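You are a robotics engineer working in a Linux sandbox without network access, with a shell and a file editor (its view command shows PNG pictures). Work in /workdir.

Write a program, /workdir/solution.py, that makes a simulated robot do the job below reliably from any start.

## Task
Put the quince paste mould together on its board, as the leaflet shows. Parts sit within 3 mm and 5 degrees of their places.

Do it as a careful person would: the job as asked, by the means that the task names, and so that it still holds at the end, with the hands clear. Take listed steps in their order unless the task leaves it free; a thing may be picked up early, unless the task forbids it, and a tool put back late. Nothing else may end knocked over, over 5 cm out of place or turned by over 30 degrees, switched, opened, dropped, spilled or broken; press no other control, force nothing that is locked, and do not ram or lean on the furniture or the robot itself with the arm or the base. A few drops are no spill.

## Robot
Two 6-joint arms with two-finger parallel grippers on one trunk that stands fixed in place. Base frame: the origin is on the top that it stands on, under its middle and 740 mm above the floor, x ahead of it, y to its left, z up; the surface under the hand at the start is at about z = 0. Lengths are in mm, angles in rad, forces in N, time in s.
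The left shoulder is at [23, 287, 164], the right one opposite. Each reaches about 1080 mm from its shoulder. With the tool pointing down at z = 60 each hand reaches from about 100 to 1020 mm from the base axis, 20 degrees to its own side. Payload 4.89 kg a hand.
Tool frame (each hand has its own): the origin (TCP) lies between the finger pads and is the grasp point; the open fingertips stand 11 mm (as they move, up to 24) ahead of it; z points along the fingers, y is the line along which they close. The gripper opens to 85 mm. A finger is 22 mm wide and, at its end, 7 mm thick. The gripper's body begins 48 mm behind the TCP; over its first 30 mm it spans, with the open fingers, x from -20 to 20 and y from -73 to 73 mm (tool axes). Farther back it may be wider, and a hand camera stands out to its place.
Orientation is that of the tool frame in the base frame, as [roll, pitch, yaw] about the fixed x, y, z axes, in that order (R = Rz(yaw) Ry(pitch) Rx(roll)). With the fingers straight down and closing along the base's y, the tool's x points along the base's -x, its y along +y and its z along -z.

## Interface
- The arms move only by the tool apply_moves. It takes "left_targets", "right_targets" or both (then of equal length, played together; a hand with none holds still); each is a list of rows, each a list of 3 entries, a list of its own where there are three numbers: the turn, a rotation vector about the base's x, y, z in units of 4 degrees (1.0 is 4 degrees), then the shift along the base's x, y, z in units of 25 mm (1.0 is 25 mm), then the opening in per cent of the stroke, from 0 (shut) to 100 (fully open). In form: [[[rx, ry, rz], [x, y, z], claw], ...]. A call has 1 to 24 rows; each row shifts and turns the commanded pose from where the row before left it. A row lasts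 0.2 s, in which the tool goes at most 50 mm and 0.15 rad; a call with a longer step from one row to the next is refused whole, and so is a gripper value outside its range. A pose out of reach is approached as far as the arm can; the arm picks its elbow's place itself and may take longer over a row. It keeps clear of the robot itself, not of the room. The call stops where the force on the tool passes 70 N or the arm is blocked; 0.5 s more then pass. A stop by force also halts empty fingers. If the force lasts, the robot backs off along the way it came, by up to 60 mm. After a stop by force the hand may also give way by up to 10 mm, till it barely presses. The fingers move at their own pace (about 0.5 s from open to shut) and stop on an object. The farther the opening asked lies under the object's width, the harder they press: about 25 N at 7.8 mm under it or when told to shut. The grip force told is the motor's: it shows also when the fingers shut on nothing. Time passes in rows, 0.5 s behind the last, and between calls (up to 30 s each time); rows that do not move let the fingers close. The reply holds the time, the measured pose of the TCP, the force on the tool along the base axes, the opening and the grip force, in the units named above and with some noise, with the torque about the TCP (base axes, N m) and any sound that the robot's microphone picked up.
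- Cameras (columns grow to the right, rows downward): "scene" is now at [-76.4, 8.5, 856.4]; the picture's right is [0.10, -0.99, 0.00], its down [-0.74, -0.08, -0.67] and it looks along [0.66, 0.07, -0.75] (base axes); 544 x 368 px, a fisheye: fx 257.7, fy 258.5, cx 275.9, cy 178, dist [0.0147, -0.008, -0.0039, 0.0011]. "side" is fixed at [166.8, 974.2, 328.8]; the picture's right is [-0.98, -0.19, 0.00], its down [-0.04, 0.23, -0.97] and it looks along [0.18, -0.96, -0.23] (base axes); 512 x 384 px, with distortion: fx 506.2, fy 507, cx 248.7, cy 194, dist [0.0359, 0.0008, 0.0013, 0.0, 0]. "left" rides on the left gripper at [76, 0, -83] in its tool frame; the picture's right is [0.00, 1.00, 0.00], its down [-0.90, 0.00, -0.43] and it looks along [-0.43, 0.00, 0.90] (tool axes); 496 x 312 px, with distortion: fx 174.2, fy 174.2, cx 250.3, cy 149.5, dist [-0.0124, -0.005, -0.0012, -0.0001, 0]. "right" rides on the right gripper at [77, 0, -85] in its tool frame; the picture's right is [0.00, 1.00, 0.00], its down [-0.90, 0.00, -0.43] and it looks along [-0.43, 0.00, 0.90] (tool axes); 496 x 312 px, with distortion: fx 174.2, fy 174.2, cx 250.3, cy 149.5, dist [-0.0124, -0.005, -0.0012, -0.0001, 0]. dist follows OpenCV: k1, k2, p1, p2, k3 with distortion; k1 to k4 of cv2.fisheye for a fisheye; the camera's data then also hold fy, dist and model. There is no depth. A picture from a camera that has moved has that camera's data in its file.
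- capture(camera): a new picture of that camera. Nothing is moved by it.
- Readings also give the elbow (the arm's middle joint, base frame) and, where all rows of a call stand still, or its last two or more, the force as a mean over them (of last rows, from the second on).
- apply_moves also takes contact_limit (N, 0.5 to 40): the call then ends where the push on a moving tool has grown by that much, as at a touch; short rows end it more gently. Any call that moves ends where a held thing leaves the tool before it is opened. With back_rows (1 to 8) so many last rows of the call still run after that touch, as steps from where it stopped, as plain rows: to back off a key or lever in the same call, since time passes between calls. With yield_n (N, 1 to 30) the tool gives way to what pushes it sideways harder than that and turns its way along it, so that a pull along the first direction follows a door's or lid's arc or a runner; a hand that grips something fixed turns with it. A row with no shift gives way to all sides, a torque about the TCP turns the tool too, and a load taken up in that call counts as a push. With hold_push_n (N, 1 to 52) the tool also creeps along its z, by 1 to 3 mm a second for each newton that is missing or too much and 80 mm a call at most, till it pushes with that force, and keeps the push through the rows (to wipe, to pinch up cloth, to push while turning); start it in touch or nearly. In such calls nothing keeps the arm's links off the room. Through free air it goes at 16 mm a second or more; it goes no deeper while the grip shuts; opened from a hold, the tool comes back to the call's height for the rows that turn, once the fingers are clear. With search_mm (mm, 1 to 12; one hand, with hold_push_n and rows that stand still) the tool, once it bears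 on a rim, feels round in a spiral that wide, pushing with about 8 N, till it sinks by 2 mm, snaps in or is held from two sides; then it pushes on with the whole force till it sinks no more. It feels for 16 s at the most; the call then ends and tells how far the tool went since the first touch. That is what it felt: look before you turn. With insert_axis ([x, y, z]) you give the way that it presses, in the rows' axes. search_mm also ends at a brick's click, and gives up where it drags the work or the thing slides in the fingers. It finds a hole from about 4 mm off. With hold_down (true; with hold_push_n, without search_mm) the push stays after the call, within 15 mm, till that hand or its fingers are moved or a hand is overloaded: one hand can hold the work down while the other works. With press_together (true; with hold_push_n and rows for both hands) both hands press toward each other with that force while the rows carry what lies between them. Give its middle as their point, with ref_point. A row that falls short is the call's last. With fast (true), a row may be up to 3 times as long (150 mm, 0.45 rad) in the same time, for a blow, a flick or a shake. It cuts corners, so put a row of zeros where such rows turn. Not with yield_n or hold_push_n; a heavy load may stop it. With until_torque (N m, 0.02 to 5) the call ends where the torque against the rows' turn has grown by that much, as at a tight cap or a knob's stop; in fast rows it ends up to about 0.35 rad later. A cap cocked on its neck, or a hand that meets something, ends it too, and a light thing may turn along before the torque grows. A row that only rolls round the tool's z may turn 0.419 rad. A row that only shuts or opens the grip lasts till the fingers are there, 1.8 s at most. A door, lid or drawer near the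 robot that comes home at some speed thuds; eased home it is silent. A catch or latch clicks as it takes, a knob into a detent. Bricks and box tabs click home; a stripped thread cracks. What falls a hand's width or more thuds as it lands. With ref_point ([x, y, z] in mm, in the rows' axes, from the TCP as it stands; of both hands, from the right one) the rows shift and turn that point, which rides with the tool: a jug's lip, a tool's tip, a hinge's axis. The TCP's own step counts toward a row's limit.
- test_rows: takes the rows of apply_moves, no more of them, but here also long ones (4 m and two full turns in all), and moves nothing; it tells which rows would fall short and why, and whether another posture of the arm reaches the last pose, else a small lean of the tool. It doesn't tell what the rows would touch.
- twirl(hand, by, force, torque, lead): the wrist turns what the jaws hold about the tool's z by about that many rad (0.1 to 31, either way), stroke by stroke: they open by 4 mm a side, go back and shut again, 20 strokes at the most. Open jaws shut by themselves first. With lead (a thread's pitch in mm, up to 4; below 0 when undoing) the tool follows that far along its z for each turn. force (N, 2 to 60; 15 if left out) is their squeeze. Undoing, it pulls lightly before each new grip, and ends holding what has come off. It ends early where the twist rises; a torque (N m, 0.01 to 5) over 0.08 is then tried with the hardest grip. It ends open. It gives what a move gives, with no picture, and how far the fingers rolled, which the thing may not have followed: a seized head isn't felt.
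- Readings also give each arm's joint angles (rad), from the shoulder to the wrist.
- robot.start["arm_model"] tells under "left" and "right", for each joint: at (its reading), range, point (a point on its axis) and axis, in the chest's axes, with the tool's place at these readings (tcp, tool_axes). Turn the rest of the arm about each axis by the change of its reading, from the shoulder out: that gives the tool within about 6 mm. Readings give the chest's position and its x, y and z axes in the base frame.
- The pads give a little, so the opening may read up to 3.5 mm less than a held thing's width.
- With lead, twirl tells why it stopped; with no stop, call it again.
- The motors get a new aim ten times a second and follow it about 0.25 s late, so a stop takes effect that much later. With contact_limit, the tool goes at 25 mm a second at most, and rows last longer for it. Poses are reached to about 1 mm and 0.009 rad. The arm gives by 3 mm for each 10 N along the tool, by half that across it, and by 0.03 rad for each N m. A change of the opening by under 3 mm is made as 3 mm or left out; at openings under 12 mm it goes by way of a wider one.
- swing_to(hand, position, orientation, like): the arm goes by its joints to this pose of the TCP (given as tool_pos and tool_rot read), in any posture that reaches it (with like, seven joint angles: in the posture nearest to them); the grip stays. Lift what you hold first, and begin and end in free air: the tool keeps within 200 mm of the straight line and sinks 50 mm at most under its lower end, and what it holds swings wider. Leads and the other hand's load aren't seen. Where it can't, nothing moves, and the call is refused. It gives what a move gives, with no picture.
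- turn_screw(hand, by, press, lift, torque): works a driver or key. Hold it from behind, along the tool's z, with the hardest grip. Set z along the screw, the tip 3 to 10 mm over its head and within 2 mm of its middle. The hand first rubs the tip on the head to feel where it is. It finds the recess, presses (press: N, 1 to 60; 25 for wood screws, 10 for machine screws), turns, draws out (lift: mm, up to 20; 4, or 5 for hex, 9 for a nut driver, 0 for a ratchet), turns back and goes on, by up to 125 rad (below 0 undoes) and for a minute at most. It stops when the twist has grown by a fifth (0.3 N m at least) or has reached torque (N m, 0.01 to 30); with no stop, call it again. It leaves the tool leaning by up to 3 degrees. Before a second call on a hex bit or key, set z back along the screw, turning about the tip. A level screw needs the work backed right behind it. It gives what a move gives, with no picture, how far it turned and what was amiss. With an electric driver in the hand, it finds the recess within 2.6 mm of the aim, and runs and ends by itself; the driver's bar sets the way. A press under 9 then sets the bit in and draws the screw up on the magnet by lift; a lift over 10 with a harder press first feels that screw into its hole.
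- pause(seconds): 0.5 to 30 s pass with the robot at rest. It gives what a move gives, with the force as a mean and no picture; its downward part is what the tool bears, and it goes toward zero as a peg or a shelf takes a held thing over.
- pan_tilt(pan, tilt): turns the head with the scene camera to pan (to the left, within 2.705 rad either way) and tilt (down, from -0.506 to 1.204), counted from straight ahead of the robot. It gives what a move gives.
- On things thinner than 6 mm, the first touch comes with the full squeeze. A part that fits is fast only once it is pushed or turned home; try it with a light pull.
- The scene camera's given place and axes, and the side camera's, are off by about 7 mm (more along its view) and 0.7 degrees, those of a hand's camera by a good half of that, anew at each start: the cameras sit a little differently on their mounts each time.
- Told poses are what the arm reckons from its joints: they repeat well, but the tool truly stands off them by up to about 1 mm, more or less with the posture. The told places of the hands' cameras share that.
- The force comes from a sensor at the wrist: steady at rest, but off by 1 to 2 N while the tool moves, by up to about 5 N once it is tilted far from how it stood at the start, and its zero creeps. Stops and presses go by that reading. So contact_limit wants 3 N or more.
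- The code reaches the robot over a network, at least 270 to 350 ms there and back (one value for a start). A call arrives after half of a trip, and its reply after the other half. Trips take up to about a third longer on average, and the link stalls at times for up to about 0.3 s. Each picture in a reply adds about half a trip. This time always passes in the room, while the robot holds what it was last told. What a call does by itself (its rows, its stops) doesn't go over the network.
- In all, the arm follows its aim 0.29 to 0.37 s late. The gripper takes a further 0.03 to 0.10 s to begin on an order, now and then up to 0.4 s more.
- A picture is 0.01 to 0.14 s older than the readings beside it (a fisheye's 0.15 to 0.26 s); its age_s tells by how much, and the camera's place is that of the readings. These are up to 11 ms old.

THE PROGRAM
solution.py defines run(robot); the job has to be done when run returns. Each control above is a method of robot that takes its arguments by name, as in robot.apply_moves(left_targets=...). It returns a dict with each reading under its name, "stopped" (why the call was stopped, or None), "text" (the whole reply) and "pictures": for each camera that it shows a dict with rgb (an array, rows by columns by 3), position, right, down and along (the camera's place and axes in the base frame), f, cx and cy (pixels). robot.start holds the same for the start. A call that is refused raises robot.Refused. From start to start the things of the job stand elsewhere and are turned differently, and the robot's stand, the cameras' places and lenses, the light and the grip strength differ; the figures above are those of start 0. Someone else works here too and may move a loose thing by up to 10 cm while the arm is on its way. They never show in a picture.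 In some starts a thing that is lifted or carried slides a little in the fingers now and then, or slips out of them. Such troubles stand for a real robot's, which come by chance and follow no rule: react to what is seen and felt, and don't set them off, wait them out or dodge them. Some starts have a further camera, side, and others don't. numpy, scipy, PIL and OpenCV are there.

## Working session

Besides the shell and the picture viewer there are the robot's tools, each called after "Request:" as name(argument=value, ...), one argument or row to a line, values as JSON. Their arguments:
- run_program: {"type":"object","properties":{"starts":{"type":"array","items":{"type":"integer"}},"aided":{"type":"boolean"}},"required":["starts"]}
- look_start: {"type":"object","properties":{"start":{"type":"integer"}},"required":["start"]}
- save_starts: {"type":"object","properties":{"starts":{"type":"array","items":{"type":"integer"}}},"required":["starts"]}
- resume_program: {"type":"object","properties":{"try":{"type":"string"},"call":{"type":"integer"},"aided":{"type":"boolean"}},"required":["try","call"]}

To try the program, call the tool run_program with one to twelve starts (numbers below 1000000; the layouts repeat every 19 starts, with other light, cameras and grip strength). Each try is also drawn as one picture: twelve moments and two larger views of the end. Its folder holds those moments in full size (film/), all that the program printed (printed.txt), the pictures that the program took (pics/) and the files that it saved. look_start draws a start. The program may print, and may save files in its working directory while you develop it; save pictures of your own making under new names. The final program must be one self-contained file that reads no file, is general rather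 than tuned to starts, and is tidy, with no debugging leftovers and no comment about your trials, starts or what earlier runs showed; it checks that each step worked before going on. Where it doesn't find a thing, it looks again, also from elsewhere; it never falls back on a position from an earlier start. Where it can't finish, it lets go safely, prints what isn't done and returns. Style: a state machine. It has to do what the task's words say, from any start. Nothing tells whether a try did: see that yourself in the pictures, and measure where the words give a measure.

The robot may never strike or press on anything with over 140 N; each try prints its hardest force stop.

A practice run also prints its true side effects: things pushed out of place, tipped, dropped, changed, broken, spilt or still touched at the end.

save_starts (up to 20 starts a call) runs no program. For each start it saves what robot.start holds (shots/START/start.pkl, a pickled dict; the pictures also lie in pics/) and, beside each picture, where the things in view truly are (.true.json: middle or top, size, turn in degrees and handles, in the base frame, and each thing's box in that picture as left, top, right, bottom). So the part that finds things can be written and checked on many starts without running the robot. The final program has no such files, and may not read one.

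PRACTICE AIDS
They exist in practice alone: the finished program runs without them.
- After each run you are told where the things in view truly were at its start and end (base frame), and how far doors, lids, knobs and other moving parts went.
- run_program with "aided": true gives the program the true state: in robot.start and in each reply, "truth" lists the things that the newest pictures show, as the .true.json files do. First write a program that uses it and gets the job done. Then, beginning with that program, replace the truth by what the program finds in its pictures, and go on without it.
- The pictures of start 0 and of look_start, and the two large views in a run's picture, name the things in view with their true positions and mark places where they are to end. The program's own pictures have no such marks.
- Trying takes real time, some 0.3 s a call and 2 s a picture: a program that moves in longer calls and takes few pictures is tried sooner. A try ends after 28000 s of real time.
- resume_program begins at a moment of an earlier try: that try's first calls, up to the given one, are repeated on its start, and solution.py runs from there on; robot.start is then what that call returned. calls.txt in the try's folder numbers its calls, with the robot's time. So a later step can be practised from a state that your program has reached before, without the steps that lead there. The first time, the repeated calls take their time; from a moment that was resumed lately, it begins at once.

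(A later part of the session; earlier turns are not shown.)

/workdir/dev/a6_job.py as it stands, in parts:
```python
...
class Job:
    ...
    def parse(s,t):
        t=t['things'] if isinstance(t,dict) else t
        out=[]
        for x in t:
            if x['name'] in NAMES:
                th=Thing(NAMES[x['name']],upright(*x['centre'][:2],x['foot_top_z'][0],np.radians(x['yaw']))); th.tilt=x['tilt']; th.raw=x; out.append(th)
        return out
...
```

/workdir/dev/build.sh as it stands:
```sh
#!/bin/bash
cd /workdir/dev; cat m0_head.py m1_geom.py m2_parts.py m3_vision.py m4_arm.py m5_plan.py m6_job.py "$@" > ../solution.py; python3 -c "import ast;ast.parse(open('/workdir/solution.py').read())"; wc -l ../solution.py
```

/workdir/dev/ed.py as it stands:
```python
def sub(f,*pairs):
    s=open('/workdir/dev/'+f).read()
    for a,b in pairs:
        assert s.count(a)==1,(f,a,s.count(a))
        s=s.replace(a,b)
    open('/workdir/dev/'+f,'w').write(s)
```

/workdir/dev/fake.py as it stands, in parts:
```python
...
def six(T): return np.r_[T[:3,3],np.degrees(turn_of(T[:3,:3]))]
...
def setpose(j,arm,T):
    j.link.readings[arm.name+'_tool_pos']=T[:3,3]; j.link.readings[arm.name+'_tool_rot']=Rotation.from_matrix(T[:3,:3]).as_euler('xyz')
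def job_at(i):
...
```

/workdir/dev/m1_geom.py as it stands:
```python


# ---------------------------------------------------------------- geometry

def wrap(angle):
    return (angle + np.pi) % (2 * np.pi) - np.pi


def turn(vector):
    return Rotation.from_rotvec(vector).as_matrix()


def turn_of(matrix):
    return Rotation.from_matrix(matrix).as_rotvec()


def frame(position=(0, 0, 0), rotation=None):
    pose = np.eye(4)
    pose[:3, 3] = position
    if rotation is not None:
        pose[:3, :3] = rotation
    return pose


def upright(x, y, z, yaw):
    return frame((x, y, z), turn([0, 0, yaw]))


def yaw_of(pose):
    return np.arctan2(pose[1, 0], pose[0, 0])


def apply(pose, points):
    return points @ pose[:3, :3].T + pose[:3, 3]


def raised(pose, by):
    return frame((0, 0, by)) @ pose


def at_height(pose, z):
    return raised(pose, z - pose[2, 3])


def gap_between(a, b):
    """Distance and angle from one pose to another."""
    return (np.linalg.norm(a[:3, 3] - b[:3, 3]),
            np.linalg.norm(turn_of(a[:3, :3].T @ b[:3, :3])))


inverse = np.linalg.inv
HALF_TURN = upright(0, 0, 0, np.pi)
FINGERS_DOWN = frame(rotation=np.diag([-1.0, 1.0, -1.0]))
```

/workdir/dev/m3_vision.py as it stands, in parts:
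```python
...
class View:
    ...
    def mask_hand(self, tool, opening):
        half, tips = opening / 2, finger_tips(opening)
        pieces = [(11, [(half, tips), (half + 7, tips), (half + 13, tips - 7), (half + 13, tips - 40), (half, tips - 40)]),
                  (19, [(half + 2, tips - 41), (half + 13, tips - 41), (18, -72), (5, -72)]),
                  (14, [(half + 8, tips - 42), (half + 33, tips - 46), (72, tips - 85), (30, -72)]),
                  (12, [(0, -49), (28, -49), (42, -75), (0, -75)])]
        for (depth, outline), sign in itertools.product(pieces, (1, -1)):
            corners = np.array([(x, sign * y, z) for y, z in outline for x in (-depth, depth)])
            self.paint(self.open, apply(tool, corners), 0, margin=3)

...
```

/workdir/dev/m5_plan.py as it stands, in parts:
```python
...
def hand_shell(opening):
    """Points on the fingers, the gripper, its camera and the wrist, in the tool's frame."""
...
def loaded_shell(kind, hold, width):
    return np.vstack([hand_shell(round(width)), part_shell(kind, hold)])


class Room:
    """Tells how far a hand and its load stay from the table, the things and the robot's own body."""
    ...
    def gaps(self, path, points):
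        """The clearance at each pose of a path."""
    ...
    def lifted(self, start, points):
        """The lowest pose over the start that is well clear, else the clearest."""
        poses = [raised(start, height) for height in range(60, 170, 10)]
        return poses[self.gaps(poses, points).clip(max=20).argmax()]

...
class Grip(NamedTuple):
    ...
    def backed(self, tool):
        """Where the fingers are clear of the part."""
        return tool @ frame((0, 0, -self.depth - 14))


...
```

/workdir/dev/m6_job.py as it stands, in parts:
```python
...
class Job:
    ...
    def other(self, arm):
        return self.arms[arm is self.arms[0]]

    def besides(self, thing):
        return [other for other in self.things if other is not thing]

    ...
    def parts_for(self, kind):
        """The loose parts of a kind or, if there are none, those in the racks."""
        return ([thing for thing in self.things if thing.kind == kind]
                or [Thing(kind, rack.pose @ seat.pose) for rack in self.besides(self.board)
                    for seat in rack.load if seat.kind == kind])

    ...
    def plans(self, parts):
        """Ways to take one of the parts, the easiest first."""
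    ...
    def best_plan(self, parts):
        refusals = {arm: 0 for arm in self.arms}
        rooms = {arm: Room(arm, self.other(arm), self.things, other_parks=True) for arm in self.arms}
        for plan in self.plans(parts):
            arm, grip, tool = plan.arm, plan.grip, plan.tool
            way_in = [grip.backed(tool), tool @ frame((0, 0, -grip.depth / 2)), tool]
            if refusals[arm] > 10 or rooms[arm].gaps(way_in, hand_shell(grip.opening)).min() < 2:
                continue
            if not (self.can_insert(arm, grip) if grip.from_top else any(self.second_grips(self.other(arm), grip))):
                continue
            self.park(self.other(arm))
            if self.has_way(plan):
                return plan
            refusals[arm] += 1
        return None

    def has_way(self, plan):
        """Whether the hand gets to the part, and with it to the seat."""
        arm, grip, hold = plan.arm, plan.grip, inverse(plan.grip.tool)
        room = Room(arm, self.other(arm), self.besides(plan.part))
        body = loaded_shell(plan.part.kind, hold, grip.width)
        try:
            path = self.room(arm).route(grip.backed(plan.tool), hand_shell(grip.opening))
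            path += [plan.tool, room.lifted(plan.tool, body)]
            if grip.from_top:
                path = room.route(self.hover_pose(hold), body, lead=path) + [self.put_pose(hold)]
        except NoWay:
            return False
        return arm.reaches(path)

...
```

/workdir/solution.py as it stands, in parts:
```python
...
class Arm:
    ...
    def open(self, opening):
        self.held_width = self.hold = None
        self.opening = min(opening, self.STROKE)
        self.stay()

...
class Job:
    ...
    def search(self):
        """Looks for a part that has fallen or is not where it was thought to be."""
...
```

```bash
cd /workdir/dev; python3 - <<'EOF'
from ed import sub
sub('m6_job.py',
('''        rooms = {arm: Room(arm, self.other(arm), self.things, other_parks=True) for arm in self.arms}
        for plan in self.plans(parts):
            arm, grip, tool = plan.arm, plan.grip, plan.tool
            way_in = [grip.backed(tool), tool @ frame((0, 0, -grip.depth / 2)), tool]
            if refusals[arm] > 10 or rooms[arm].gaps(way_in, hand_shell(grip.opening)).min() < 2:
                continue
''','''        for plan in self.plans(parts):
            arm, grip = plan.arm, plan.grip
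            if refusals[arm] > 10 or not self.has_room(plan):
                continue
'''),
('''    def has_way(self, plan):
''','''    def has_room(self, plan):
        """Whether the hand fits round the part, and lifting it brings it no nearer to anything."""
        arm, grip, tool = plan.arm, plan.grip, plan.tool
        way_in = [grip.backed(tool), tool @ frame((0, 0, -grip.depth / 2)), tool]
        if Room(arm, self.other(arm), self.things, other_parks=True).gaps(way_in, hand_shell(grip.opening)).min() < 2:
            return False
        room = Room(arm, self.other(arm), self.besides(plan.part), other_parks=True)
        body = loaded_shell(plan.part.kind, inverse(grip.tool), grip.width)
        before, after = room.gaps([tool, room.lifted(tool, body)], body)
        return after > before - 1

    def has_way(self, plan):
'''))
EOF
cat > t33.py <<'EOF'
from fake import *
for c in ('033_start205:13','033_start205:14','032_start167:14','032_start167:13'):
    j=job_at(c); t=time.time()
    for a in j.arms:
        if a is not j.arm: setpose(j,a,a.park_pose)
    p=j.best_plan([j.part] if j.part else j.parts_for('side'))
    room=Room(p.arm,j.other(p.arm),j.besides(p.part)); body=loaded_shell('side',inverse(p.grip.tool),12)
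    print(c,p.arm.name,round(p.cost,1),six(p.grip.tool),room.gaps([raised(p.tool,h) for h in range(0,170,20)],body),room.lifted(p.tool,body)[2,3]-p.tool[2,3],round(time.time()-t,1))
EOF
python3 t33.py; ./build.sh d7_dev.py
```

```text
033_start205:13 right 5.1 [  0.    0.   60.4   0.  180.    0. ] [-0.  -5.8 -5.8 -4.2 10.  30.  50.  70.  76.1] 90.0 0.6
033_start205:14 right 5.2 [  0.    0.   60.4   0.  180.    0. ] [-1.2  5.5 25.5 45.5 65.5 74.1 74.1 74.1 74.1] 60.0 0.4
032_start167:14 right 5.1 [  0.    0.   60.4   0.  180.    0. ] [-0.3  5.7 25.7 45.7 65.7 73.9 73.9 73.9 73.9] 60.0 0.4
032_start167:13 right 5.1 [  0.    0.   60.4   0.  180.    0. ] [-0.  -5.8 -5.8 -4.2 10.  30.  50.  70.  74.6] 90.0 0.4
1725 ../solution.py
```

Request:
run_program(
  starts=[212,213,214,215,216,217,218,224,243,219,220,221],
  aided=false,
)

```text
start 212: the program ran to its end; ended at 531 s after 368 calls; force stops 0; side effects: none; picture: runs/034_start212/film.png
truly, at the start (base frame, mm): mould side middle [414.0, 360.0, 47.0], turned -75.0 degrees; mould side middle [352.0, 343.0, 47.0], turned 105.0 degrees; cross wall middle [213.0, -208.0, 43.0], turned -11.0 degrees; cross wall middle [204.0, -257.0, 43.0], turned -11.0 degrees; cross wall middle [195.0, -306.0, 43.0], turned -11.0 degrees; dark tie bar middle [457.0, -362.0, 21.0], turned 133.0 degrees; dark tie bar middle [454.0, 13.0, 21.0], turned -74.0 degrees; mould lid middle [587.0, 316.0, 19.0], turned 81.0 degrees; leaflet middle [610.0, -52.0, 133.0], turned -87.0 degrees; long rack middle [383.0, 351.0, 13.0], turned -75.0 degrees; mould board middle [310.0, 0.0, 17.0], turned -90.0 degrees; short rack middle [204.0, -257.0, 13.0], turned -11.0 degrees
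truly, at the end (base frame, mm): mould side middle [352.0, 0.0, 55.0], turned -90.0 degrees; mould side middle [269.0, 0.0, 55.0], turned 90.0 degrees; cross wall middle [310.0, 0.0, 59.0], turned 0.0 degrees; cross wall middle [310.0, 80.0, 59.0], turned 0.0 degrees; cross wall middle [309.0, -81.0, 59.0], turned 0.0 degrees; dark tie bar middle [310.0, -112.0, 87.0], turned -180.0 degrees; dark tie bar middle [310.0, 111.0, 87.0], turned 0.0 degrees; mould lid middle [311.0, -1.0, 103.0], turned -90.0 degrees
The mould is together.

start 213: the program ran to its end; ended at 593 s after 414 calls; force stops 0; side effects: none; picture: runs/034_start213/film.png
truly, at the start (base frame, mm): mould side middle [277.0, 253.0, 47.0], turned -93.0 degrees; mould side middle [213.0, 256.0, 47.0], turned 87.0 degrees; cross wall middle [294.0, -273.0, 43.0], turned -9.0 degrees; cross wall middle [287.0, -323.0, 43.0], turned -9.0 degrees; cross wall middle [279.0, -372.0, 43.0], turned -9.0 degrees; dark tie bar middle [104.0, -261.0, 21.0], turned -55.0 degrees; dark tie bar middle [379.0, -308.0, 21.0], turned 109.0 degrees; mould lid middle [469.0, 312.0, 19.0], turned -100.0 degrees; long rack middle [245.0, 254.0, 13.0], turned -93.0 degrees
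truly, at the end (base frame, mm): mould side middle [352.0, -49.0, 55.0], turned -90.0 degrees; mould side middle [269.0, -50.0, 55.0], turned 90.0 degrees; cross wall middle [310.0, -50.0, 59.0], turned 0.0 degrees; cross wall middle [310.0, -130.0, 59.0], turned 0.0 degrees; cross wall middle [310.0, 30.0, 59.0], turned 0.0 degrees; dark tie bar middle [310.0, 63.0, 87.0], turned 1.0 degrees; dark tie bar middle [310.0, -161.0, 87.0], turned 180.0 degrees; mould lid middle [311.0, -51.0, 103.0], turned 90.0 degrees
INSERT: the left hand has lost its part
The mould is together.

start 214: the program ran to its end; ended at 591 s after 404 calls; force stops 0; side effects: none; picture: runs/034_start214/film.png
truly, at the start (base frame, mm): mould side middle [299.0, 249.0, 47.0], turned -80.0 degrees; mould side middle [236.0, 239.0, 47.0], turned 100.0 degrees; cross wall middle [359.0, -320.0, 43.0], turned -10.0 degrees; cross wall middle [350.0, -369.0, 43.0], turned -10.0 degrees; cross wall middle [342.0, -418.0, 43.0], turned -10.0 degrees; dark tie bar middle [362.0, -562.0, 21.0], turned -31.0 degrees; dark tie bar middle [469.0, -270.0, 21.0], turned 91.0 degrees; mould lid middle [578.0, 295.0, 19.0], turned -75.0 degrees; mould board middle [360.0, -100.0, 17.0], turned -90.0 degrees; short rack middle [350.0, -369.0, 13.0], turned -10.0 degrees; leaflet middle [641.0, -232.0, 133.0], turned -89.0 degrees
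truly, at the end (base frame, mm): mould side middle [403.0, -99.0, 55.0], turned -90.0 degrees; mould side middle [320.0, -99.0, 55.0], turned 90.0 degrees; cross wall middle [361.0, -99.0, 59.0], turned 0.0 degrees; cross wall middle [361.0, -19.0, 59.0], turned 0.0 degrees; cross wall middle [361.0, -179.0, 59.0], turned 0.0 degrees; dark tie bar middle [361.0, -211.0, 87.0], turned 0.0 degrees; dark tie bar middle [362.0, 13.0, 87.0], turned 0.0 degrees; mould lid middle [361.0, -99.0, 103.0], turned -91.0 degrees
The mould is together.

start 215: the program ran to its end; ended at 577 s after 367 calls; force stops 0; side effects: none; picture: runs/034_start215/film.png
truly, at the start (base frame, mm): mould side middle [292.0, 346.0, 47.0], turned -82.0 degrees; mould side middle [229.0, 337.0, 47.0], turned 98.0 degrees; cross wall middle [195.0, -264.0, 43.0], turned 5.0 degrees; cross wall middle [199.0, -314.0, 43.0], turned 5.0 degrees; cross wall middle [204.0, -364.0, 43.0], turned 5.0 degrees; dark tie bar middle [-34.0, -182.0, 21.0], turned 124.0 degrees; dark tie bar middle [404.0, -315.0, 21.0], turned -115.0 degrees; mould lid middle [464.0, 362.0, 19.0], turned 165.0 degrees; leaflet middle [511.0, 40.0, 133.0], turned -87.0 degrees; mould board middle [210.0, 0.0, 17.0], turned -90.0 degrees
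truly, at the end (base frame, mm): mould side middle [168.0, 1.0, 55.0], turned 90.0 degrees; mould side middle [252.0, 1.0, 55.0], turned -90.0 degrees; cross wall middle [210.0, 1.0, 59.0], turned 0.0 degrees; cross wall middle [210.0, 81.0, 59.0], turned 180.0 degrees; cross wall middle [210.0, -79.0, 59.0], turned 180.0 degrees; dark tie bar middle [210.0, 113.0, 87.0], turned 0.0 degrees; dark tie bar middle [210.0, -111.0, 87.0], turned 180.0 degrees; mould lid middle [209.0, 1.0, 103.0], turned 90.0 degrees
The mould is together.

start 216: the program ran to its end; ended at 585 s after 385 calls; force stops 0; side effects: none; picture: runs/034_start216/film.png
truly, at the start (base frame, mm): mould side middle [297.0, 312.0, 47.0], turned -84.0 degrees; mould side middle [234.0, 305.0, 47.0], turned 96.0 degrees; cross wall middle [164.0, -258.0, 43.0], turned 36.0 degrees; cross wall middle [194.0, -298.0, 43.0], turned 36.0 degrees; cross wall middle [223.0, -339.0, 43.0], turned 36.0 degrees; dark tie bar middle [148.0, 23.0, 21.0], turned 134.0 degrees; dark tie bar middle [438.0, -280.0, 21.0], turned -107.0 degrees; mould lid middle [619.0, 221.0, 19.0], turned -149.0 degrees; leaflet middle [616.0, -102.0, 133.0], turned -85.0 degrees; mould board middle [310.0, 0.0, 17.0], turned -90.0 degrees
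truly, at the end (base frame, mm): mould side middle [351.0, 1.0, 55.0], turned -90.0 degrees; mould side middle [269.0, 0.0, 55.0], turned 90.0 degrees; cross wall middle [310.0, 1.0, 59.0], turned -180.0 degrees; cross wall middle [310.0, -80.0, 59.0], turned -180.0 degrees; cross wall middle [309.0, 80.0, 59.0], turned -180.0 degrees; dark tie bar middle [311.0, -112.0, 87.0], turned -180.0 degrees; dark tie bar middle [309.0, 113.0, 87.0], turned -180.0 degrees; mould lid middle [310.0, 0.0, 103.0], turned 90.0 degrees
The mould is together.

start 217: the program ran to its end; ended at 563 s after 369 calls; force stops 0; side effects: none; picture: runs/034_start217/film.png
truly, at the start (base frame, mm): mould side middle [405.0, 283.0, 47.0], turned -85.0 degrees; mould side middle [341.0, 278.0, 47.0], turned 95.0 degrees; cross wall middle [203.0, -201.0, 43.0], turned 2.0 degrees; cross wall middle [205.0, -251.0, 43.0], turned 2.0 degrees; cross wall middle [208.0, -301.0, 43.0], turned 2.0 degrees; dark tie bar middle [304.0, -333.0, 21.0], turned -89.0 degrees; dark tie bar middle [395.0, -327.0, 21.0], turned -43.0 degrees; mould lid middle [571.0, 376.0, 19.0], turned 21.0 degrees; leaflet middle [592.0, -32.0, 133.0], turned -89.0 degrees; mould board middle [360.0, -50.0, 17.0], turned -90.0 degrees; long rack middle [373.0, 280.0, 13.0], turned -85.0 degrees
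truly, at the end (base frame, mm): mould side middle [402.0, -50.0, 55.0], turned -90.0 degrees; mould side middle [319.0, -50.0, 55.0], turned 90.0 degrees; cross wall middle [360.0, -50.0, 59.0], turned 0.0 degrees; cross wall middle [360.0, 30.0, 59.0], turned 0.0 degrees; cross wall middle [360.0, -130.0, 59.0], turned 0.0 degrees; dark tie bar middle [361.0, -162.0, 87.0], turned 0.0 degrees; dark tie bar middle [360.0, 62.0, 87.0], turned 0.0 degrees; mould lid middle [360.0, -50.0, 103.0], turned -90.0 degrees
The mould is together.

start 218: the program ran to its end; ended at 577 s after 391 calls; force stops 0; side effects: none; picture: runs/034_start218/film.png
truly, at the start (base frame, mm): mould side middle [410.0, 336.0, 47.0], turned -69.0 degrees; mould side middle [350.0, 313.0, 47.0], turned 111.0 degrees; cross wall middle [350.0, -243.0, 43.0], turned 1.0 degrees; cross wall middle [351.0, -293.0, 43.0], turned 1.0 degrees; cross wall middle [352.0, -343.0, 43.0], turned 1.0 degrees; dark tie bar middle [527.0, -197.0, 21.0], turned -125.0 degrees; dark tie bar middle [525.0, -378.0, 21.0], turned 133.0 degrees; mould lid middle [609.0, 349.0, 19.0], turned 37.0 degrees; leaflet middle [684.0, -50.0, 133.0], turned -90.0 degrees; short rack middle [351.0, -293.0, 13.0], turned 1.0 degrees; mould board middle [360.0, 0.0, 17.0], turned -90.0 degrees; long rack middle [380.0, 324.0, 13.0], turned -69.0 degrees
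truly, at the end (base frame, mm): mould side middle [402.0, 0.0, 55.0], turned -90.0 degrees; mould side middle [319.0, 0.0, 55.0], turned 90.0 degrees; cross wall middle [361.0, 1.0, 59.0], turned -1.0 degrees; cross wall middle [361.0, 80.0, 59.0], turned 0.0 degrees; cross wall middle [361.0, -80.0, 59.0], turned -1.0 degrees; dark tie bar middle [360.0, 112.0, 87.0], turned 180.0 degrees; dark tie bar middle [361.0, -112.0, 87.0], turned -180.0 degrees; mould lid middle [361.0, 0.0, 103.0], turned -90.0 degrees
The mould is together.

start 224: the program ran to its end; ended at 610 s after 402 calls; force stops 0; side effects: none; picture: runs/034_start224/film.png
truly, at the start (base frame, mm): mould side middle [333.0, 369.0, 47.0], turned -119.0 degrees; mould side middle [277.0, 400.0, 47.0], turned 61.0 degrees; cross wall middle [178.0, -206.0, 43.0], turned 36.0 degrees; cross wall middle [208.0, -246.0, 43.0], turned 36.0 degrees; cross wall middle [238.0, -287.0, 43.0], turned 36.0 degrees; dark tie bar middle [568.0, -295.0, 21.0], turned 34.0 degrees; dark tie bar middle [471.0, -243.0, 21.0], turned -74.0 degrees; mould lid middle [522.0, 378.0, 19.0], turned 38.0 degrees; leaflet middle [650.0, -7.0, 133.0], turned -97.0 degrees; mould board middle [360.0, 50.0, 17.0], turned -90.0 degrees; long rack middle [305.0, 384.0, 13.0], turned -119.0 degrees
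truly, at the end (base frame, mm): mould side middle [319.0, 50.0, 55.0], turned 90.0 degrees; mould side middle [402.0, 50.0, 55.0], turned -90.0 degrees; cross wall middle [360.0, 50.0, 59.0], turned 0.0 degrees; cross wall middle [360.0, -29.0, 59.0], turned 180.0 degrees; cross wall middle [360.0, 130.0, 59.0], turned 0.0 degrees; dark tie bar middle [361.0, -62.0, 87.0], turned 0.0 degrees; dark tie bar middle [360.0, 162.0, 87.0], turned 0.0 degrees; mould lid middle [360.0, 50.0, 103.0], turned -90.0 degrees
The mould is together.

start 243: the program ran to its end; ended at 554 s after 379 calls; force stops 0; side effects: none; picture: runs/034_start243/film.png
truly, at the start (base frame, mm): mould side middle [333.0, 368.0, 47.0], turned -119.0 degrees; mould side middle [277.0, 400.0, 47.0], turned 61.0 degrees; cross wall middle [178.0, -206.0, 43.0], turned 36.0 degrees; cross wall middle [208.0, -247.0, 43.0], turned 36.0 degrees; cross wall middle [238.0, -287.0, 43.0], turned 36.0 degrees; dark tie bar middle [568.0, -295.0, 21.0], turned 34.0 degrees; dark tie bar middle [471.0, -243.0, 21.0], turned -74.0 degrees; mould lid middle [522.0, 378.0, 19.0], turned 38.0 degrees; leaflet middle [650.0, -7.0, 133.0], turned -97.0 degrees; mould board middle [360.0, 50.0, 17.0], turned -90.0 degrees; long rack middle [305.0, 384.0, 13.0], turned -119.0 degrees
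truly, at the end (base frame, mm): mould side middle [402.0, 50.0, 55.0], turned -90.0 degrees; mould side middle [319.0, 50.0, 55.0], turned 90.0 degrees; cross wall middle [360.0, 50.0, 59.0], turned 0.0 degrees; cross wall middle [360.0, 130.0, 59.0], turned -180.0 degrees; cross wall middle [360.0, -30.0, 59.0], turned 0.0 degrees; dark tie bar middle [360.0, 162.0, 87.0], turned 0.0 degrees; dark tie bar middle [360.0, -62.0, 87.0], turned 0.0 degrees; mould lid middle [361.0, 50.0, 103.0], turned -90.0 degrees
The mould is together.

start 219: the program ran to its end; ended at 592 s after 391 calls; force stops 0; side effects: none; picture: runs/034_start219/film.png
truly, at the start (base frame, mm): mould side middle [340.0, 391.0, 47.0], turned -103.0 degrees; mould side middle [278.0, 405.0, 47.0], turned 77.0 degrees; cross wall middle [208.0, -233.0, 43.0], turned -14.0 degrees; cross wall middle [196.0, -281.0, 43.0], turned -14.0 degrees; cross wall middle [184.0, -330.0, 43.0], turned -14.0 degrees; dark tie bar middle [371.0, 22.0, 21.0], turned 92.0 degrees; dark tie bar middle [402.0, -253.0, 21.0], turned -88.0 degrees; mould lid middle [455.0, 466.0, 19.0], turned 92.0 degrees; leaflet middle [507.0, 55.0, 133.0], turned -87.0 degrees; mould board middle [260.0, 50.0, 17.0], turned -90.0 degrees; long rack middle [309.0, 398.0, 13.0], turned -103.0 degrees
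truly, at the end (base frame, mm): mould side middle [219.0, 50.0, 55.0], turned 90.0 degrees; mould side middle [302.0, 50.0, 55.0], turned -90.0 degrees; cross wall middle [261.0, 50.0, 59.0], turned 0.0 degrees; cross wall middle [260.0, -30.0, 59.0], turned 0.0 degrees; cross wall middle [260.0, 130.0, 59.0], turned -180.0 degrees; dark tie bar middle [261.0, -62.0, 87.0], turned -180.0 degrees; dark tie bar middle [260.0, 162.0, 87.0], turned -180.0 degrees; mould lid middle [260.0, 50.0, 103.0], turned -90.0 degrees
The mould is together.

start 220: the program ran to its end; ended at 592 s after 402 calls; force stops 0; side effects: none; picture: runs/034_start220/film.png
truly, at the start (base frame, mm): mould side middle [300.0, 367.0, 47.0], turned -101.0 degrees; mould side middle [238.0, 379.0, 47.0], turned 79.0 degrees; cross wall middle [236.0, -220.0, 43.0], turned 26.0 degrees; cross wall middle [258.0, -265.0, 43.0], turned 26.0 degrees; cross wall middle [280.0, -310.0, 43.0], turned 26.0 degrees; dark tie bar middle [84.0, -117.0, 21.0], turned -58.0 degrees; dark tie bar middle [412.0, -317.0, 21.0], turned -82.0 degrees; mould lid middle [469.0, 331.0, 19.0], turned 139.0 degrees; leaflet middle [542.0, -3.0, 133.0], turned -95.0 degrees; short rack middle [258.0, -265.0, 13.0], turned 26.0 degrees
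truly, at the end (base frame, mm): mould side middle [301.0, 51.0, 55.0], turned -90.0 degrees; mould side middle [218.0, 50.0, 55.0], turned 90.0 degrees; cross wall middle [260.0, 51.0, 59.0], turned 0.0 degrees; cross wall middle [260.0, -30.0, 59.0], turned 0.0 degrees; cross wall middle [260.0, 131.0, 59.0], turned 0.0 degrees; dark tie bar middle [260.0, -61.0, 87.0], turned -180.0 degrees; dark tie bar middle [260.0, 163.0, 87.0], turned 0.0 degrees; mould lid middle [260.0, 50.0, 103.0], turned -90.0 degrees
PICK: the lid is not where it was
The mould is together.

start 221: the program ran to its end; ended at 593 s after 407 calls; force stops 0; side effects: none; picture: runs/034_start221/film.png
truly, at the start (base frame, mm): mould side middle [339.0, 265.0, 47.0], turned -86.0 degrees; mould side middle [276.0, 261.0, 47.0], turned 94.0 degrees; cross wall middle [231.0, -259.0, 43.0], turned 31.0 degrees; cross wall middle [258.0, -302.0, 43.0], turned 31.0 degrees; cross wall middle [284.0, -345.0, 43.0], turned 31.0 degrees; dark tie bar middle [221.0, -130.0, 21.0], turned 118.0 degrees; dark tie bar middle [418.0, -407.0, 21.0], turned -38.0 degrees; mould lid middle [636.0, 284.0, 19.0], turned 130.0 degrees; leaflet middle [559.0, -98.0, 133.0], turned -93.0 degrees; mould board middle [360.0, -50.0, 17.0], turned -90.0 degrees; short rack middle [258.0, -302.0, 13.0], turned 31.0 degrees; long rack middle [307.0, 263.0, 13.0], turned -86.0 degrees
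truly, at the end (base frame, mm): mould side middle [402.0, -50.0, 55.0], turned -90.0 degrees; mould side middle [319.0, -49.0, 55.0], turned 90.0 degrees; cross wall middle [361.0, -49.0, 59.0], turned 0.0 degrees; cross wall middle [361.0, -130.0, 59.0], turned 0.0 degrees; cross wall middle [360.0, 31.0, 59.0], turned 0.0 degrees; dark tie bar middle [361.0, -161.0, 87.0], turned 0.0 degrees; dark tie bar middle [361.0, 63.0, 87.0], turned 0.0 degrees; mould lid middle [361.0, -49.0, 103.0], turned -90.0 degrees
PICK: the lid is not where it was
The mould is together.
```

```bash
cd /workdir/dev; ./build.sh; cd ..; ls runs/034_start213 | grep -v '^cap' | head -20; python3 - <<'EOF'
import ast,re,collections
s=open('solution.py').read(); t=ast.parse(s)
words=collections.Counter(re.findall(r'[A-Za-z_]\w*',s))
for n in ast.walk(t):
    if isinstance(n,(ast.FunctionDef,ast.ClassDef)) and words[n.name]<2: print('unused def',n.name)
    if isinstance(n,ast.Name) and isinstance(n.ctx,ast.Store) and words[n.id]<2: print('unused name',n.id,n.lineno)
    if isinstance(n,ast.Attribute) and isinstance(n.ctx,ast.Store) and words[n.attr]<2: print('unused attr',n.attr)
    if isinstance(n,ast.FunctionDef):
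        loads={m.id for m in ast.walk(n) if isinstance(m,ast.Name) and isinstance(m.ctx,ast.Load)}
        for m in ast.walk(n):
            if isinstance(m,ast.Name) and isinstance(m.ctx,ast.Store) and m.id not in loads and m.id!='_': print('unused local',n.name,m.id)
        for a in n.args.args:
            if a.arg not in loads and a.arg!='self': print('unused arg',n.name,a.arg)
for i,l in enumerate(s.split('\n'),1):
    if len(l)>120: print('long',i,len(l))
print([l for l in s.split('\n') if re.search(r'truth|pickle|open\(f|\bstart \d|trial|debug',l)])
EOF
grep -n '#' solution.py | grep -v -- '-----'
```

```text
1641 ../solution.py
calls.txt
film
film.png
log.txt
pics
printed.txt
solution.py
state0.pkl
state1.pkl
state2.pkl
state3.pkl
state4.pkl
state5.pkl
state6.pkl
state7.pkl
state8.pkl
unused name HALF_TURN 85
unused def survey
unused def choose
unused def inspect
unused def hand_over
unused def insert
unused def check
unused def drag
unused def finish
long 332 123
[]
159:# Each origin lies under the middle, x runs along the length, z is up. A side's grooves face -y.
259:# For each material: mean, spread and correlations of log(R/G), log(B/G) and log(G) over the table's.
423:# How many pixels away an edge is looked for, round by round.
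849:    MARGINS = ((20, 4), (12, 5), (10, None))  # The clearance wanted, and of how many of the ways.
994:SEATED_WITHIN = dict(side=4, wall=10, bar=6, lid=3)  # Below any height at which the part can catch.
998:# How far a pose may be off, along and about x, y and z.
1005:# Where a hand looks from: quarter turns from a thing's length, height over it, offset to the side.
1428:            poses += [self.board.pose @ pose for pose in WALL_ON_FLOOR]  # Pale on pale, it shows by edges alone.
```

```bash
cd /workdir/dev; grep -n HALF_TURN *.py | head; python3 - <<'EOF'
from ed import sub
sub('m1_geom.py',("HALF_TURN = upright(0, 0, 0, np.pi)\n",""))
sub('m3_vision.py',("""        pieces = [(11, [(half, tips), (half + 7, tips), (half + 13, tips - 7), (half + 13, tips - 40), (half, tips - 40)]),
""","""        pieces = [(11, [(half, tips), (half + 7, tips), (half + 13, tips - 7), (half + 13, tips - 40),
                        (half, tips - 40)]),
"""))
EOF
./build.sh; cd ..; python3 -c "import solution; print('ok')"; rm -rf __pycache__; md5sum solution.py
```

```text
a6_job.py:41:            target=s.board.pose@place@(HALF_TURN if again else np.eye(4))
m1_geom.py:52:HALF_TURN = upright(0, 0, 0, np.pi)
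t15.py:25:            if (b.pose@seat.pose)[:3,0]@part.pose[:3,0]<0: part.pose=part.pose@HALF_TURN
1641 ../solution.py
ok
6e79ed373d9829bd5dbaaa555ab9fe07  solution.py
```

Request:
run_program(
  starts=[300,301,302,303,304,305,306,307,308,309,310,311],
  aided=false,
)

```text
start 300: the program ran to its end; ended at 590 s after 387 calls; force stops 0; side effects: none; picture: runs/035_start300/film.png
truly, at the start (base frame, mm): mould side middle [333.0, 369.0, 47.0], turned -119.0 degrees; mould side middle [277.0, 400.0, 47.0], turned 61.0 degrees; cross wall middle [178.0, -206.0, 43.0], turned 36.0 degrees; cross wall middle [208.0, -246.0, 43.0], turned 36.0 degrees; cross wall middle [238.0, -287.0, 43.0], turned 36.0 degrees; dark tie bar middle [568.0, -295.0, 21.0], turned 34.0 degrees; dark tie bar middle [471.0, -243.0, 21.0], turned -74.0 degrees; mould lid middle [522.0, 378.0, 19.0], turned 38.0 degrees; leaflet middle [650.0, -7.0, 133.0], turned -97.0 degrees; mould board middle [360.0, 50.0, 17.0], turned -90.0 degrees
truly, at the end (base frame, mm): mould side middle [402.0, 51.0, 55.0], turned -90.0 degrees; mould side middle [318.0, 51.0, 55.0], turned 90.0 degrees; cross wall middle [360.0, 51.0, 59.0], turned 0.0 degrees; cross wall middle [360.0, -29.0, 59.0], turned 0.0 degrees; cross wall middle [360.0, 132.0, 59.0], turned 0.0 degrees; dark tie bar middle [361.0, 163.0, 87.0], turned 0.0 degrees; dark tie bar middle [360.0, -61.0, 87.0], turned 0.0 degrees; mould lid middle [360.0, 51.0, 103.0], turned -91.0 degrees
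The mould is together.

start 301: the program ran to its end; ended at 601 s after 378 calls; force stops 0; side effects: none; picture: runs/035_start301/film.png
truly, at the start (base frame, mm): mould side middle [344.0, 350.0, 47.0], turned -100.0 degrees; mould side middle [281.0, 360.0, 47.0], turned 80.0 degrees; cross wall middle [179.0, -226.0, 43.0], turned 11.0 degrees; cross wall middle [189.0, -275.0, 43.0], turned 11.0 degrees; cross wall middle [199.0, -325.0, 43.0], turned 11.0 degrees; dark tie bar middle [430.0, -107.0, 21.0], turned 73.0 degrees; dark tie bar middle [372.0, -249.0, 21.0], turned -137.0 degrees; mould lid middle [501.0, 356.0, 19.0], turned 151.0 degrees; leaflet middle [618.0, -37.0, 133.0], turned -89.0 degrees; mould board middle [310.0, 0.0, 17.0], turned -90.0 degrees
truly, at the end (base frame, mm): mould side middle [269.0, 0.0, 55.0], turned 90.0 degrees; mould side middle [352.0, 0.0, 55.0], turned -90.0 degrees; cross wall middle [311.0, 0.0, 59.0], turned 0.0 degrees; cross wall middle [311.0, -80.0, 59.0], turned 0.0 degrees; cross wall middle [311.0, 80.0, 59.0], turned -180.0 degrees; dark tie bar middle [310.0, -112.0, 87.0], turned -180.0 degrees; dark tie bar middle [311.0, 113.0, 87.0], turned -180.0 degrees; mould lid middle [311.0, 1.0, 103.0], turned 90.0 degrees
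The mould is together.

start 302: the program ran to its end; ended at 533 s after 365 calls; force stops 0; side effects: none; picture: runs/035_start302/film.png
truly, at the start (base frame, mm): mould side middle [379.0, 384.0, 47.0], turned -109.0 degrees; mould side middle [319.0, 405.0, 47.0], turned 71.0 degrees; cross wall middle [217.0, -150.0, 43.0], turned -2.0 degrees; cross wall middle [215.0, -200.0, 43.0], turned -2.0 degrees; cross wall middle [213.0, -249.0, 43.0], turned -2.0 degrees; dark tie bar middle [389.0, -132.0, 21.0], turned 178.0 degrees; dark tie bar middle [342.0, -311.0, 21.0], turned -66.0 degrees; mould lid middle [548.0, 402.0, 19.0], turned 3.0 degrees; leaflet middle [658.0, -24.0, 133.0], turned -84.0 degrees; mould board middle [360.0, 50.0, 17.0], turned -90.0 degrees; long rack middle [349.0, 395.0, 13.0], turned -109.0 degrees
truly, at the end (base frame, mm): mould side middle [319.0, 50.0, 55.0], turned 90.0 degrees; mould side middle [402.0, 50.0, 55.0], turned -90.0 degrees; cross wall middle [361.0, 50.0, 59.0], turned 0.0 degrees; cross wall middle [361.0, 130.0, 59.0], turned 0.0 degrees; cross wall middle [361.0, -31.0, 59.0], turned 0.0 degrees; dark tie bar middle [361.0, -62.0, 87.0], turned -180.0 degrees; dark tie bar middle [360.0, 162.0, 87.0], turned 0.0 degrees; mould lid middle [360.0, 49.0, 103.0], turned -90.0 degrees
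The mould is together.

start 303: the program ran to its end; ended at 552 s after 376 calls; force stops 0; side effects: none; picture: runs/035_start303/film.png
truly, at the start (base frame, mm): mould side middle [251.0, 273.0, 47.0], turned -78.0 degrees; mould side middle [189.0, 259.0, 47.0], turned 102.0 degrees; cross wall middle [207.0, -327.0, 43.0], turned 16.0 degrees; cross wall middle [220.0, -375.0, 43.0], turned 16.0 degrees; cross wall middle [234.0, -423.0, 43.0], turned 16.0 degrees; dark tie bar middle [410.0, -441.0, 21.0], turned 53.0 degrees; dark tie bar middle [154.0, -140.0, 21.0], turned 88.0 degrees; mould lid middle [422.0, 324.0, 19.0], turned 174.0 degrees; leaflet middle [553.0, -106.0, 133.0], turned -96.0 degrees; short rack middle [220.0, -375.0, 13.0], turned 16.0 degrees; mould board middle [310.0, -50.0, 17.0], turned -90.0 degrees
truly, at the end (base frame, mm): mould side middle [269.0, -51.0, 55.0], turned 90.0 degrees; mould side middle [352.0, -50.0, 55.0], turned -90.0 degrees; cross wall middle [311.0, -50.0, 59.0], turned -180.0 degrees; cross wall middle [310.0, 29.0, 59.0], turned -180.0 degrees; cross wall middle [311.0, -130.0, 59.0], turned -180.0 degrees; dark tie bar middle [310.0, -162.0, 87.0], turned 0.0 degrees; dark tie bar middle [310.0, 62.0, 87.0], turned 180.0 degrees; mould lid middle [311.0, -51.0, 103.0], turned 90.0 degrees
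The mould is together.

start 304: the program ran to its end; ended at 649 s after 416 calls; force stops 0; side effects: none; picture: runs/035_start304/film.png
truly, at the start (base frame, mm): mould side middle [295.0, 351.0, 47.0], turned -77.0 degrees; mould side middle [233.0, 336.0, 47.0], turned 103.0 degrees; cross wall middle [316.0, -232.0, 43.0], turned -26.0 degrees; cross wall middle [294.0, -277.0, 43.0], turned -26.0 degrees; cross wall middle [272.0, -322.0, 43.0], turned -26.0 degrees; dark tie bar middle [515.0, -78.0, 21.0], turned 130.0 degrees; dark tie bar middle [504.0, -261.0, 21.0], turned -177.0 degrees; mould lid middle [550.0, 405.0, 19.0], turned 80.0 degrees; leaflet middle [682.0, 25.0, 133.0], turned -91.0 degrees; mould board middle [360.0, 50.0, 17.0], turned -90.0 degrees; short rack middle [294.0, -277.0, 13.0], turned -26.0 degrees; long rack middle [264.0, 344.0, 13.0], turned -77.0 degrees
truly, at the end (base frame, mm): mould side middle [320.0, 51.0, 55.0], turned 90.0 degrees; mould side middle [403.0, 51.0, 55.0], turned -90.0 degrees; cross wall middle [361.0, 51.0, 59.0], turned 0.0 degrees; cross wall middle [360.0, 131.0, 59.0], turned 0.0 degrees; cross wall middle [361.0, -29.0, 59.0], turned 0.0 degrees; dark tie bar middle [360.0, 163.0, 87.0], turned -180.0 degrees; dark tie bar middle [362.0, -61.0, 87.0], turned 180.0 degrees; mould lid middle [361.0, 51.0, 103.0], turned -90.0 degrees
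The mould is together.

start 305: the program ran to its end; ended at 910 s after 540 calls; force stops 0; side effects: none; picture: runs/035_start305/film.png
truly, at the start (base frame, mm): mould side middle [298.0, 294.0, 47.0], turned -105.0 degrees; mould side middle [236.0, 310.0, 47.0], turned 75.0 degrees; cross wall middle [181.0, -303.0, 43.0], turned 21.0 degrees; cross wall middle [199.0, -349.0, 43.0], turned 21.0 degrees; cross wall middle [216.0, -396.0, 43.0], turned 21.0 degrees; dark tie bar middle [412.0, -67.0, 21.0], turned 97.0 degrees; dark tie bar middle [353.0, -433.0, 21.0], turned -32.0 degrees; mould lid middle [584.0, 285.0, 19.0], turned -82.0 degrees; mould board middle [310.0, -50.0, 17.0], turned -90.0 degrees; leaflet middle [607.0, -152.0, 133.0], turned -91.0 degrees; short rack middle [199.0, -349.0, 13.0], turned 21.0 degrees
truly, at the end (base frame, mm): mould side middle [269.0, -50.0, 55.0], turned 90.0 degrees; mould side middle [352.0, -50.0, 55.0], turned -90.0 degrees; cross wall middle [311.0, -50.0, 59.0], turned 180.0 degrees; cross wall middle [311.0, 30.0, 59.0], turned -180.0 degrees; cross wall middle [311.0, -131.0, 59.0], turned -180.0 degrees; dark tie bar middle [311.0, -162.0, 87.0], turned -180.0 degrees; dark tie bar middle [310.0, 62.0, 87.0], turned 0.0 degrees; mould lid middle [310.0, -49.0, 103.0], turned -90.0 degrees
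INSERT: the right hand has lost its part
PICK: the bar is not where it was
The mould is together.

start 306: the program ran to its end; ended at 618 s after 414 calls; force stops 0; side effects: none; picture: runs/035_start306/film.png
truly, at the start (base frame, mm): mould side middle [376.0, 326.0, 47.0], turned -88.0 degrees; mould side middle [312.0, 324.0, 47.0], turned 92.0 degrees; cross wall middle [192.0, -194.0, 43.0], turned 4.0 degrees; cross wall middle [196.0, -243.0, 43.0], turned 4.0 degrees; cross wall middle [199.0, -293.0, 43.0], turned 4.0 degrees; dark tie bar middle [417.0, -49.0, 21.0], turned 88.0 degrees; dark tie bar middle [295.0, -295.0, 21.0], turned -110.0 degrees; mould lid middle [596.0, 270.0, 19.0], turned 26.0 degrees; leaflet middle [601.0, -90.0, 133.0], turned -84.0 degrees; mould board middle [310.0, 0.0, 17.0], turned -90.0 degrees
truly, at the end (base frame, mm): mould side middle [269.0, 0.0, 55.0], turned 90.0 degrees; mould side middle [352.0, 0.0, 55.0], turned -90.0 degrees; cross wall middle [312.0, 0.0, 59.0], turned 0.0 degrees; cross wall middle [311.0, -80.0, 59.0], turned 0.0 degrees; cross wall middle [311.0, 80.0, 59.0], turned 0.0 degrees; dark tie bar middle [311.0, -112.0, 87.0], turned -180.0 degrees; dark tie bar middle [312.0, 112.0, 87.0], turned 180.0 degrees; mould lid middle [312.0, 0.0, 103.0], turned -90.0 degrees
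INSERT: the left hand has lost its part
The mould is together.

start 307: the program ran to its end; ended at 609 s after 384 calls; force stops 0; side effects: none; picture: runs/035_start307/film.png
truly, at the start (base frame, mm): mould side middle [414.0, 360.0, 47.0], turned -75.0 degrees; mould side middle [352.0, 343.0, 47.0], turned 105.0 degrees; cross wall middle [213.0, -208.0, 43.0], turned -11.0 degrees; cross wall middle [204.0, -257.0, 43.0], turned -11.0 degrees; cross wall middle [195.0, -306.0, 43.0], turned -11.0 degrees; dark tie bar middle [457.0, -362.0, 21.0], turned 133.0 degrees; dark tie bar middle [454.0, 13.0, 21.0], turned -74.0 degrees; mould lid middle [587.0, 316.0, 19.0], turned 81.0 degrees; leaflet middle [610.0, -52.0, 133.0], turned -87.0 degrees; mould board middle [310.0, 0.0, 17.0], turned -90.0 degrees; long rack middle [383.0, 351.0, 13.0], turned -75.0 degrees; short rack middle [204.0, -257.0, 13.0], turned -11.0 degrees
truly, at the end (base frame, mm): mould side middle [352.0, 0.0, 55.0], turned -90.0 degrees; mould side middle [268.0, 0.0, 55.0], turned 90.0 degrees; cross wall middle [309.0, 0.0, 59.0], turned 0.0 degrees; cross wall middle [309.0, 81.0, 59.0], turned 0.0 degrees; cross wall middle [309.0, -80.0, 59.0], turned 0.0 degrees; dark tie bar middle [310.0, -112.0, 87.0], turned 179.0 degrees; dark tie bar middle [310.0, 113.0, 87.0], turned 0.0 degrees; mould lid middle [310.0, -1.0, 103.0], turned -90.0 degrees
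The mould is together.

start 308: the program ran to its end; ended at 539 s after 380 calls; force stops 0; side effects: none; picture: runs/035_start308/film.png
truly, at the start (base frame, mm): mould side middle [277.0, 253.0, 47.0], turned -93.0 degrees; mould side middle [213.0, 256.0, 47.0], turned 87.0 degrees; cross wall middle [294.0, -273.0, 43.0], turned -9.0 degrees; cross wall middle [287.0, -323.0, 43.0], turned -9.0 degrees; cross wall middle [279.0, -372.0, 43.0], turned -9.0 degrees; dark tie bar middle [104.0, -261.0, 21.0], turned -55.0 degrees; dark tie bar middle [379.0, -308.0, 21.0], turned 109.0 degrees; mould lid middle [469.0, 312.0, 19.0], turned -100.0 degrees; leaflet middle [580.0, -46.0, 133.0], turned -100.0 degrees; mould board middle [310.0, -50.0, 17.0], turned -90.0 degrees; short rack middle [287.0, -323.0, 13.0], turned -9.0 degrees; long rack middle [245.0, 254.0, 13.0], turned -93.0 degrees
truly, at the end (base frame, mm): mould side middle [352.0, -50.0, 55.0], turned -90.0 degrees; mould side middle [268.0, -49.0, 55.0], turned 90.0 degrees; cross wall middle [309.0, -50.0, 59.0], turned 0.0 degrees; cross wall middle [310.0, -129.0, 59.0], turned 0.0 degrees; cross wall middle [310.0, 31.0, 59.0], turned 0.0 degrees; dark tie bar middle [310.0, 62.0, 87.0], turned 0.0 degrees; dark tie bar middle [310.0, -162.0, 87.0], turned 180.0 degrees; mould lid middle [310.0, -50.0, 103.0], turned 90.0 degrees
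The mould is together.

start 309: the program ran to its end; ended at 638 s after 426 calls; force stops 0; side effects: none; picture: runs/035_start309/film.png
truly, at the start (base frame, mm): mould side middle [299.0, 249.0, 47.0], turned -80.0 degrees; mould side middle [236.0, 239.0, 47.0], turned 100.0 degrees; cross wall middle [359.0, -320.0, 43.0], turned -10.0 degrees; cross wall middle [350.0, -369.0, 43.0], turned -10.0 degrees; cross wall middle [342.0, -418.0, 43.0], turned -10.0 degrees; dark tie bar middle [362.0, -562.0, 21.0], turned -31.0 degrees; dark tie bar middle [469.0, -270.0, 21.0], turned 91.0 degrees; mould lid middle [578.0, 295.0, 19.0], turned -75.0 degrees; mould board middle [360.0, -100.0, 17.0], turned -90.0 degrees; leaflet middle [641.0, -232.0, 133.0], turned -89.0 degrees; long rack middle [267.0, 244.0, 13.0], turned -80.0 degrees; short rack middle [350.0, -369.0, 13.0], turned -10.0 degrees
truly, at the end (base frame, mm): mould side middle [402.0, -99.0, 55.0], turned -90.0 degrees; mould side middle [319.0, -99.0, 55.0], turned 90.0 degrees; cross wall middle [362.0, -99.0, 59.0], turned 0.0 degrees; cross wall middle [361.0, -179.0, 59.0], turned 0.0 degrees; cross wall middle [361.0, -19.0, 59.0], turned 0.0 degrees; dark tie bar middle [361.0, 13.0, 87.0], turned 0.0 degrees; dark tie bar middle [361.0, -211.0, 87.0], turned 0.0 degrees; mould lid middle [362.0, -99.0, 103.0], turned 90.0 degrees
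PICK: the lid is not where it was
The mould is together.

start 310: the program ran to its end; ended at 602 s after 380 calls; force stops 0; side effects: none; picture: runs/035_start310/film.png
truly, at the start (base frame, mm): mould side middle [292.0, 346.0, 47.0], turned -82.0 degrees; mould side middle [229.0, 337.0, 47.0], turned 98.0 degrees; cross wall middle [195.0, -264.0, 43.0], turned 5.0 degrees; cross wall middle [199.0, -314.0, 43.0], turned 5.0 degrees; cross wall middle [204.0, -364.0, 43.0], turned 5.0 degrees; dark tie bar middle [-34.0, -182.0, 21.0], turned 124.0 degrees; dark tie bar middle [404.0, -315.0, 21.0], turned -115.0 degrees; mould lid middle [464.0, 362.0, 19.0], turned 165.0 degrees; leaflet middle [511.0, 40.0, 133.0], turned -87.0 degrees; mould board middle [210.0, 0.0, 17.0], turned -90.0 degrees
truly, at the end (base frame, mm): mould side middle [169.0, 1.0, 55.0], turned 90.0 degrees; mould side middle [252.0, 0.0, 55.0], turned -90.0 degrees; cross wall middle [210.0, 0.0, 59.0], turned 0.0 degrees; cross wall middle [211.0, 81.0, 59.0], turned 180.0 degrees; cross wall middle [211.0, -79.0, 59.0], turned 180.0 degrees; dark tie bar middle [210.0, 113.0, 87.0], turned 180.0 degrees; dark tie bar middle [210.0, -111.0, 87.0], turned 180.0 degrees; mould lid middle [210.0, 1.0, 103.0], turned 90.0 degrees
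The mould is together.

start 311: the program ran to its end; ended at 623 s after 418 calls; force stops 0; side effects: none; picture: runs/035_start311/film.png
truly, at the start (base frame, mm): mould side middle [297.0, 312.0, 47.0], turned -84.0 degrees; mould side middle [234.0, 305.0, 47.0], turned 96.0 degrees; cross wall middle [164.0, -258.0, 43.0], turned 36.0 degrees; cross wall middle [194.0, -298.0, 43.0], turned 36.0 degrees; cross wall middle [223.0, -339.0, 43.0], turned 36.0 degrees; dark tie bar middle [148.0, 23.0, 21.0], turned 134.0 degrees; dark tie bar middle [438.0, -280.0, 21.0], turned -107.0 degrees; mould lid middle [619.0, 221.0, 19.0], turned -149.0 degrees; leaflet middle [616.0, -102.0, 133.0], turned -85.0 degrees; mould board middle [310.0, 0.0, 17.0], turned -90.0 degrees; short rack middle [194.0, -298.0, 13.0], turned 36.0 degrees
truly, at the end (base frame, mm): mould side middle [269.0, 1.0, 55.0], turned 90.0 degrees; mould side middle [352.0, 0.0, 55.0], turned -90.0 degrees; cross wall middle [311.0, 0.0, 59.0], turned 179.0 degrees; cross wall middle [311.0, 80.0, 59.0], turned 180.0 degrees; cross wall middle [310.0, -80.0, 59.0], turned 179.0 degrees; dark tie bar middle [310.0, 112.0, 87.0], turned 179.0 degrees; dark tie bar middle [310.0, -111.0, 87.0], turned 179.0 degrees; mould lid middle [310.0, 0.0, 103.0], turned 89.0 degrees
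The mould is together.
```

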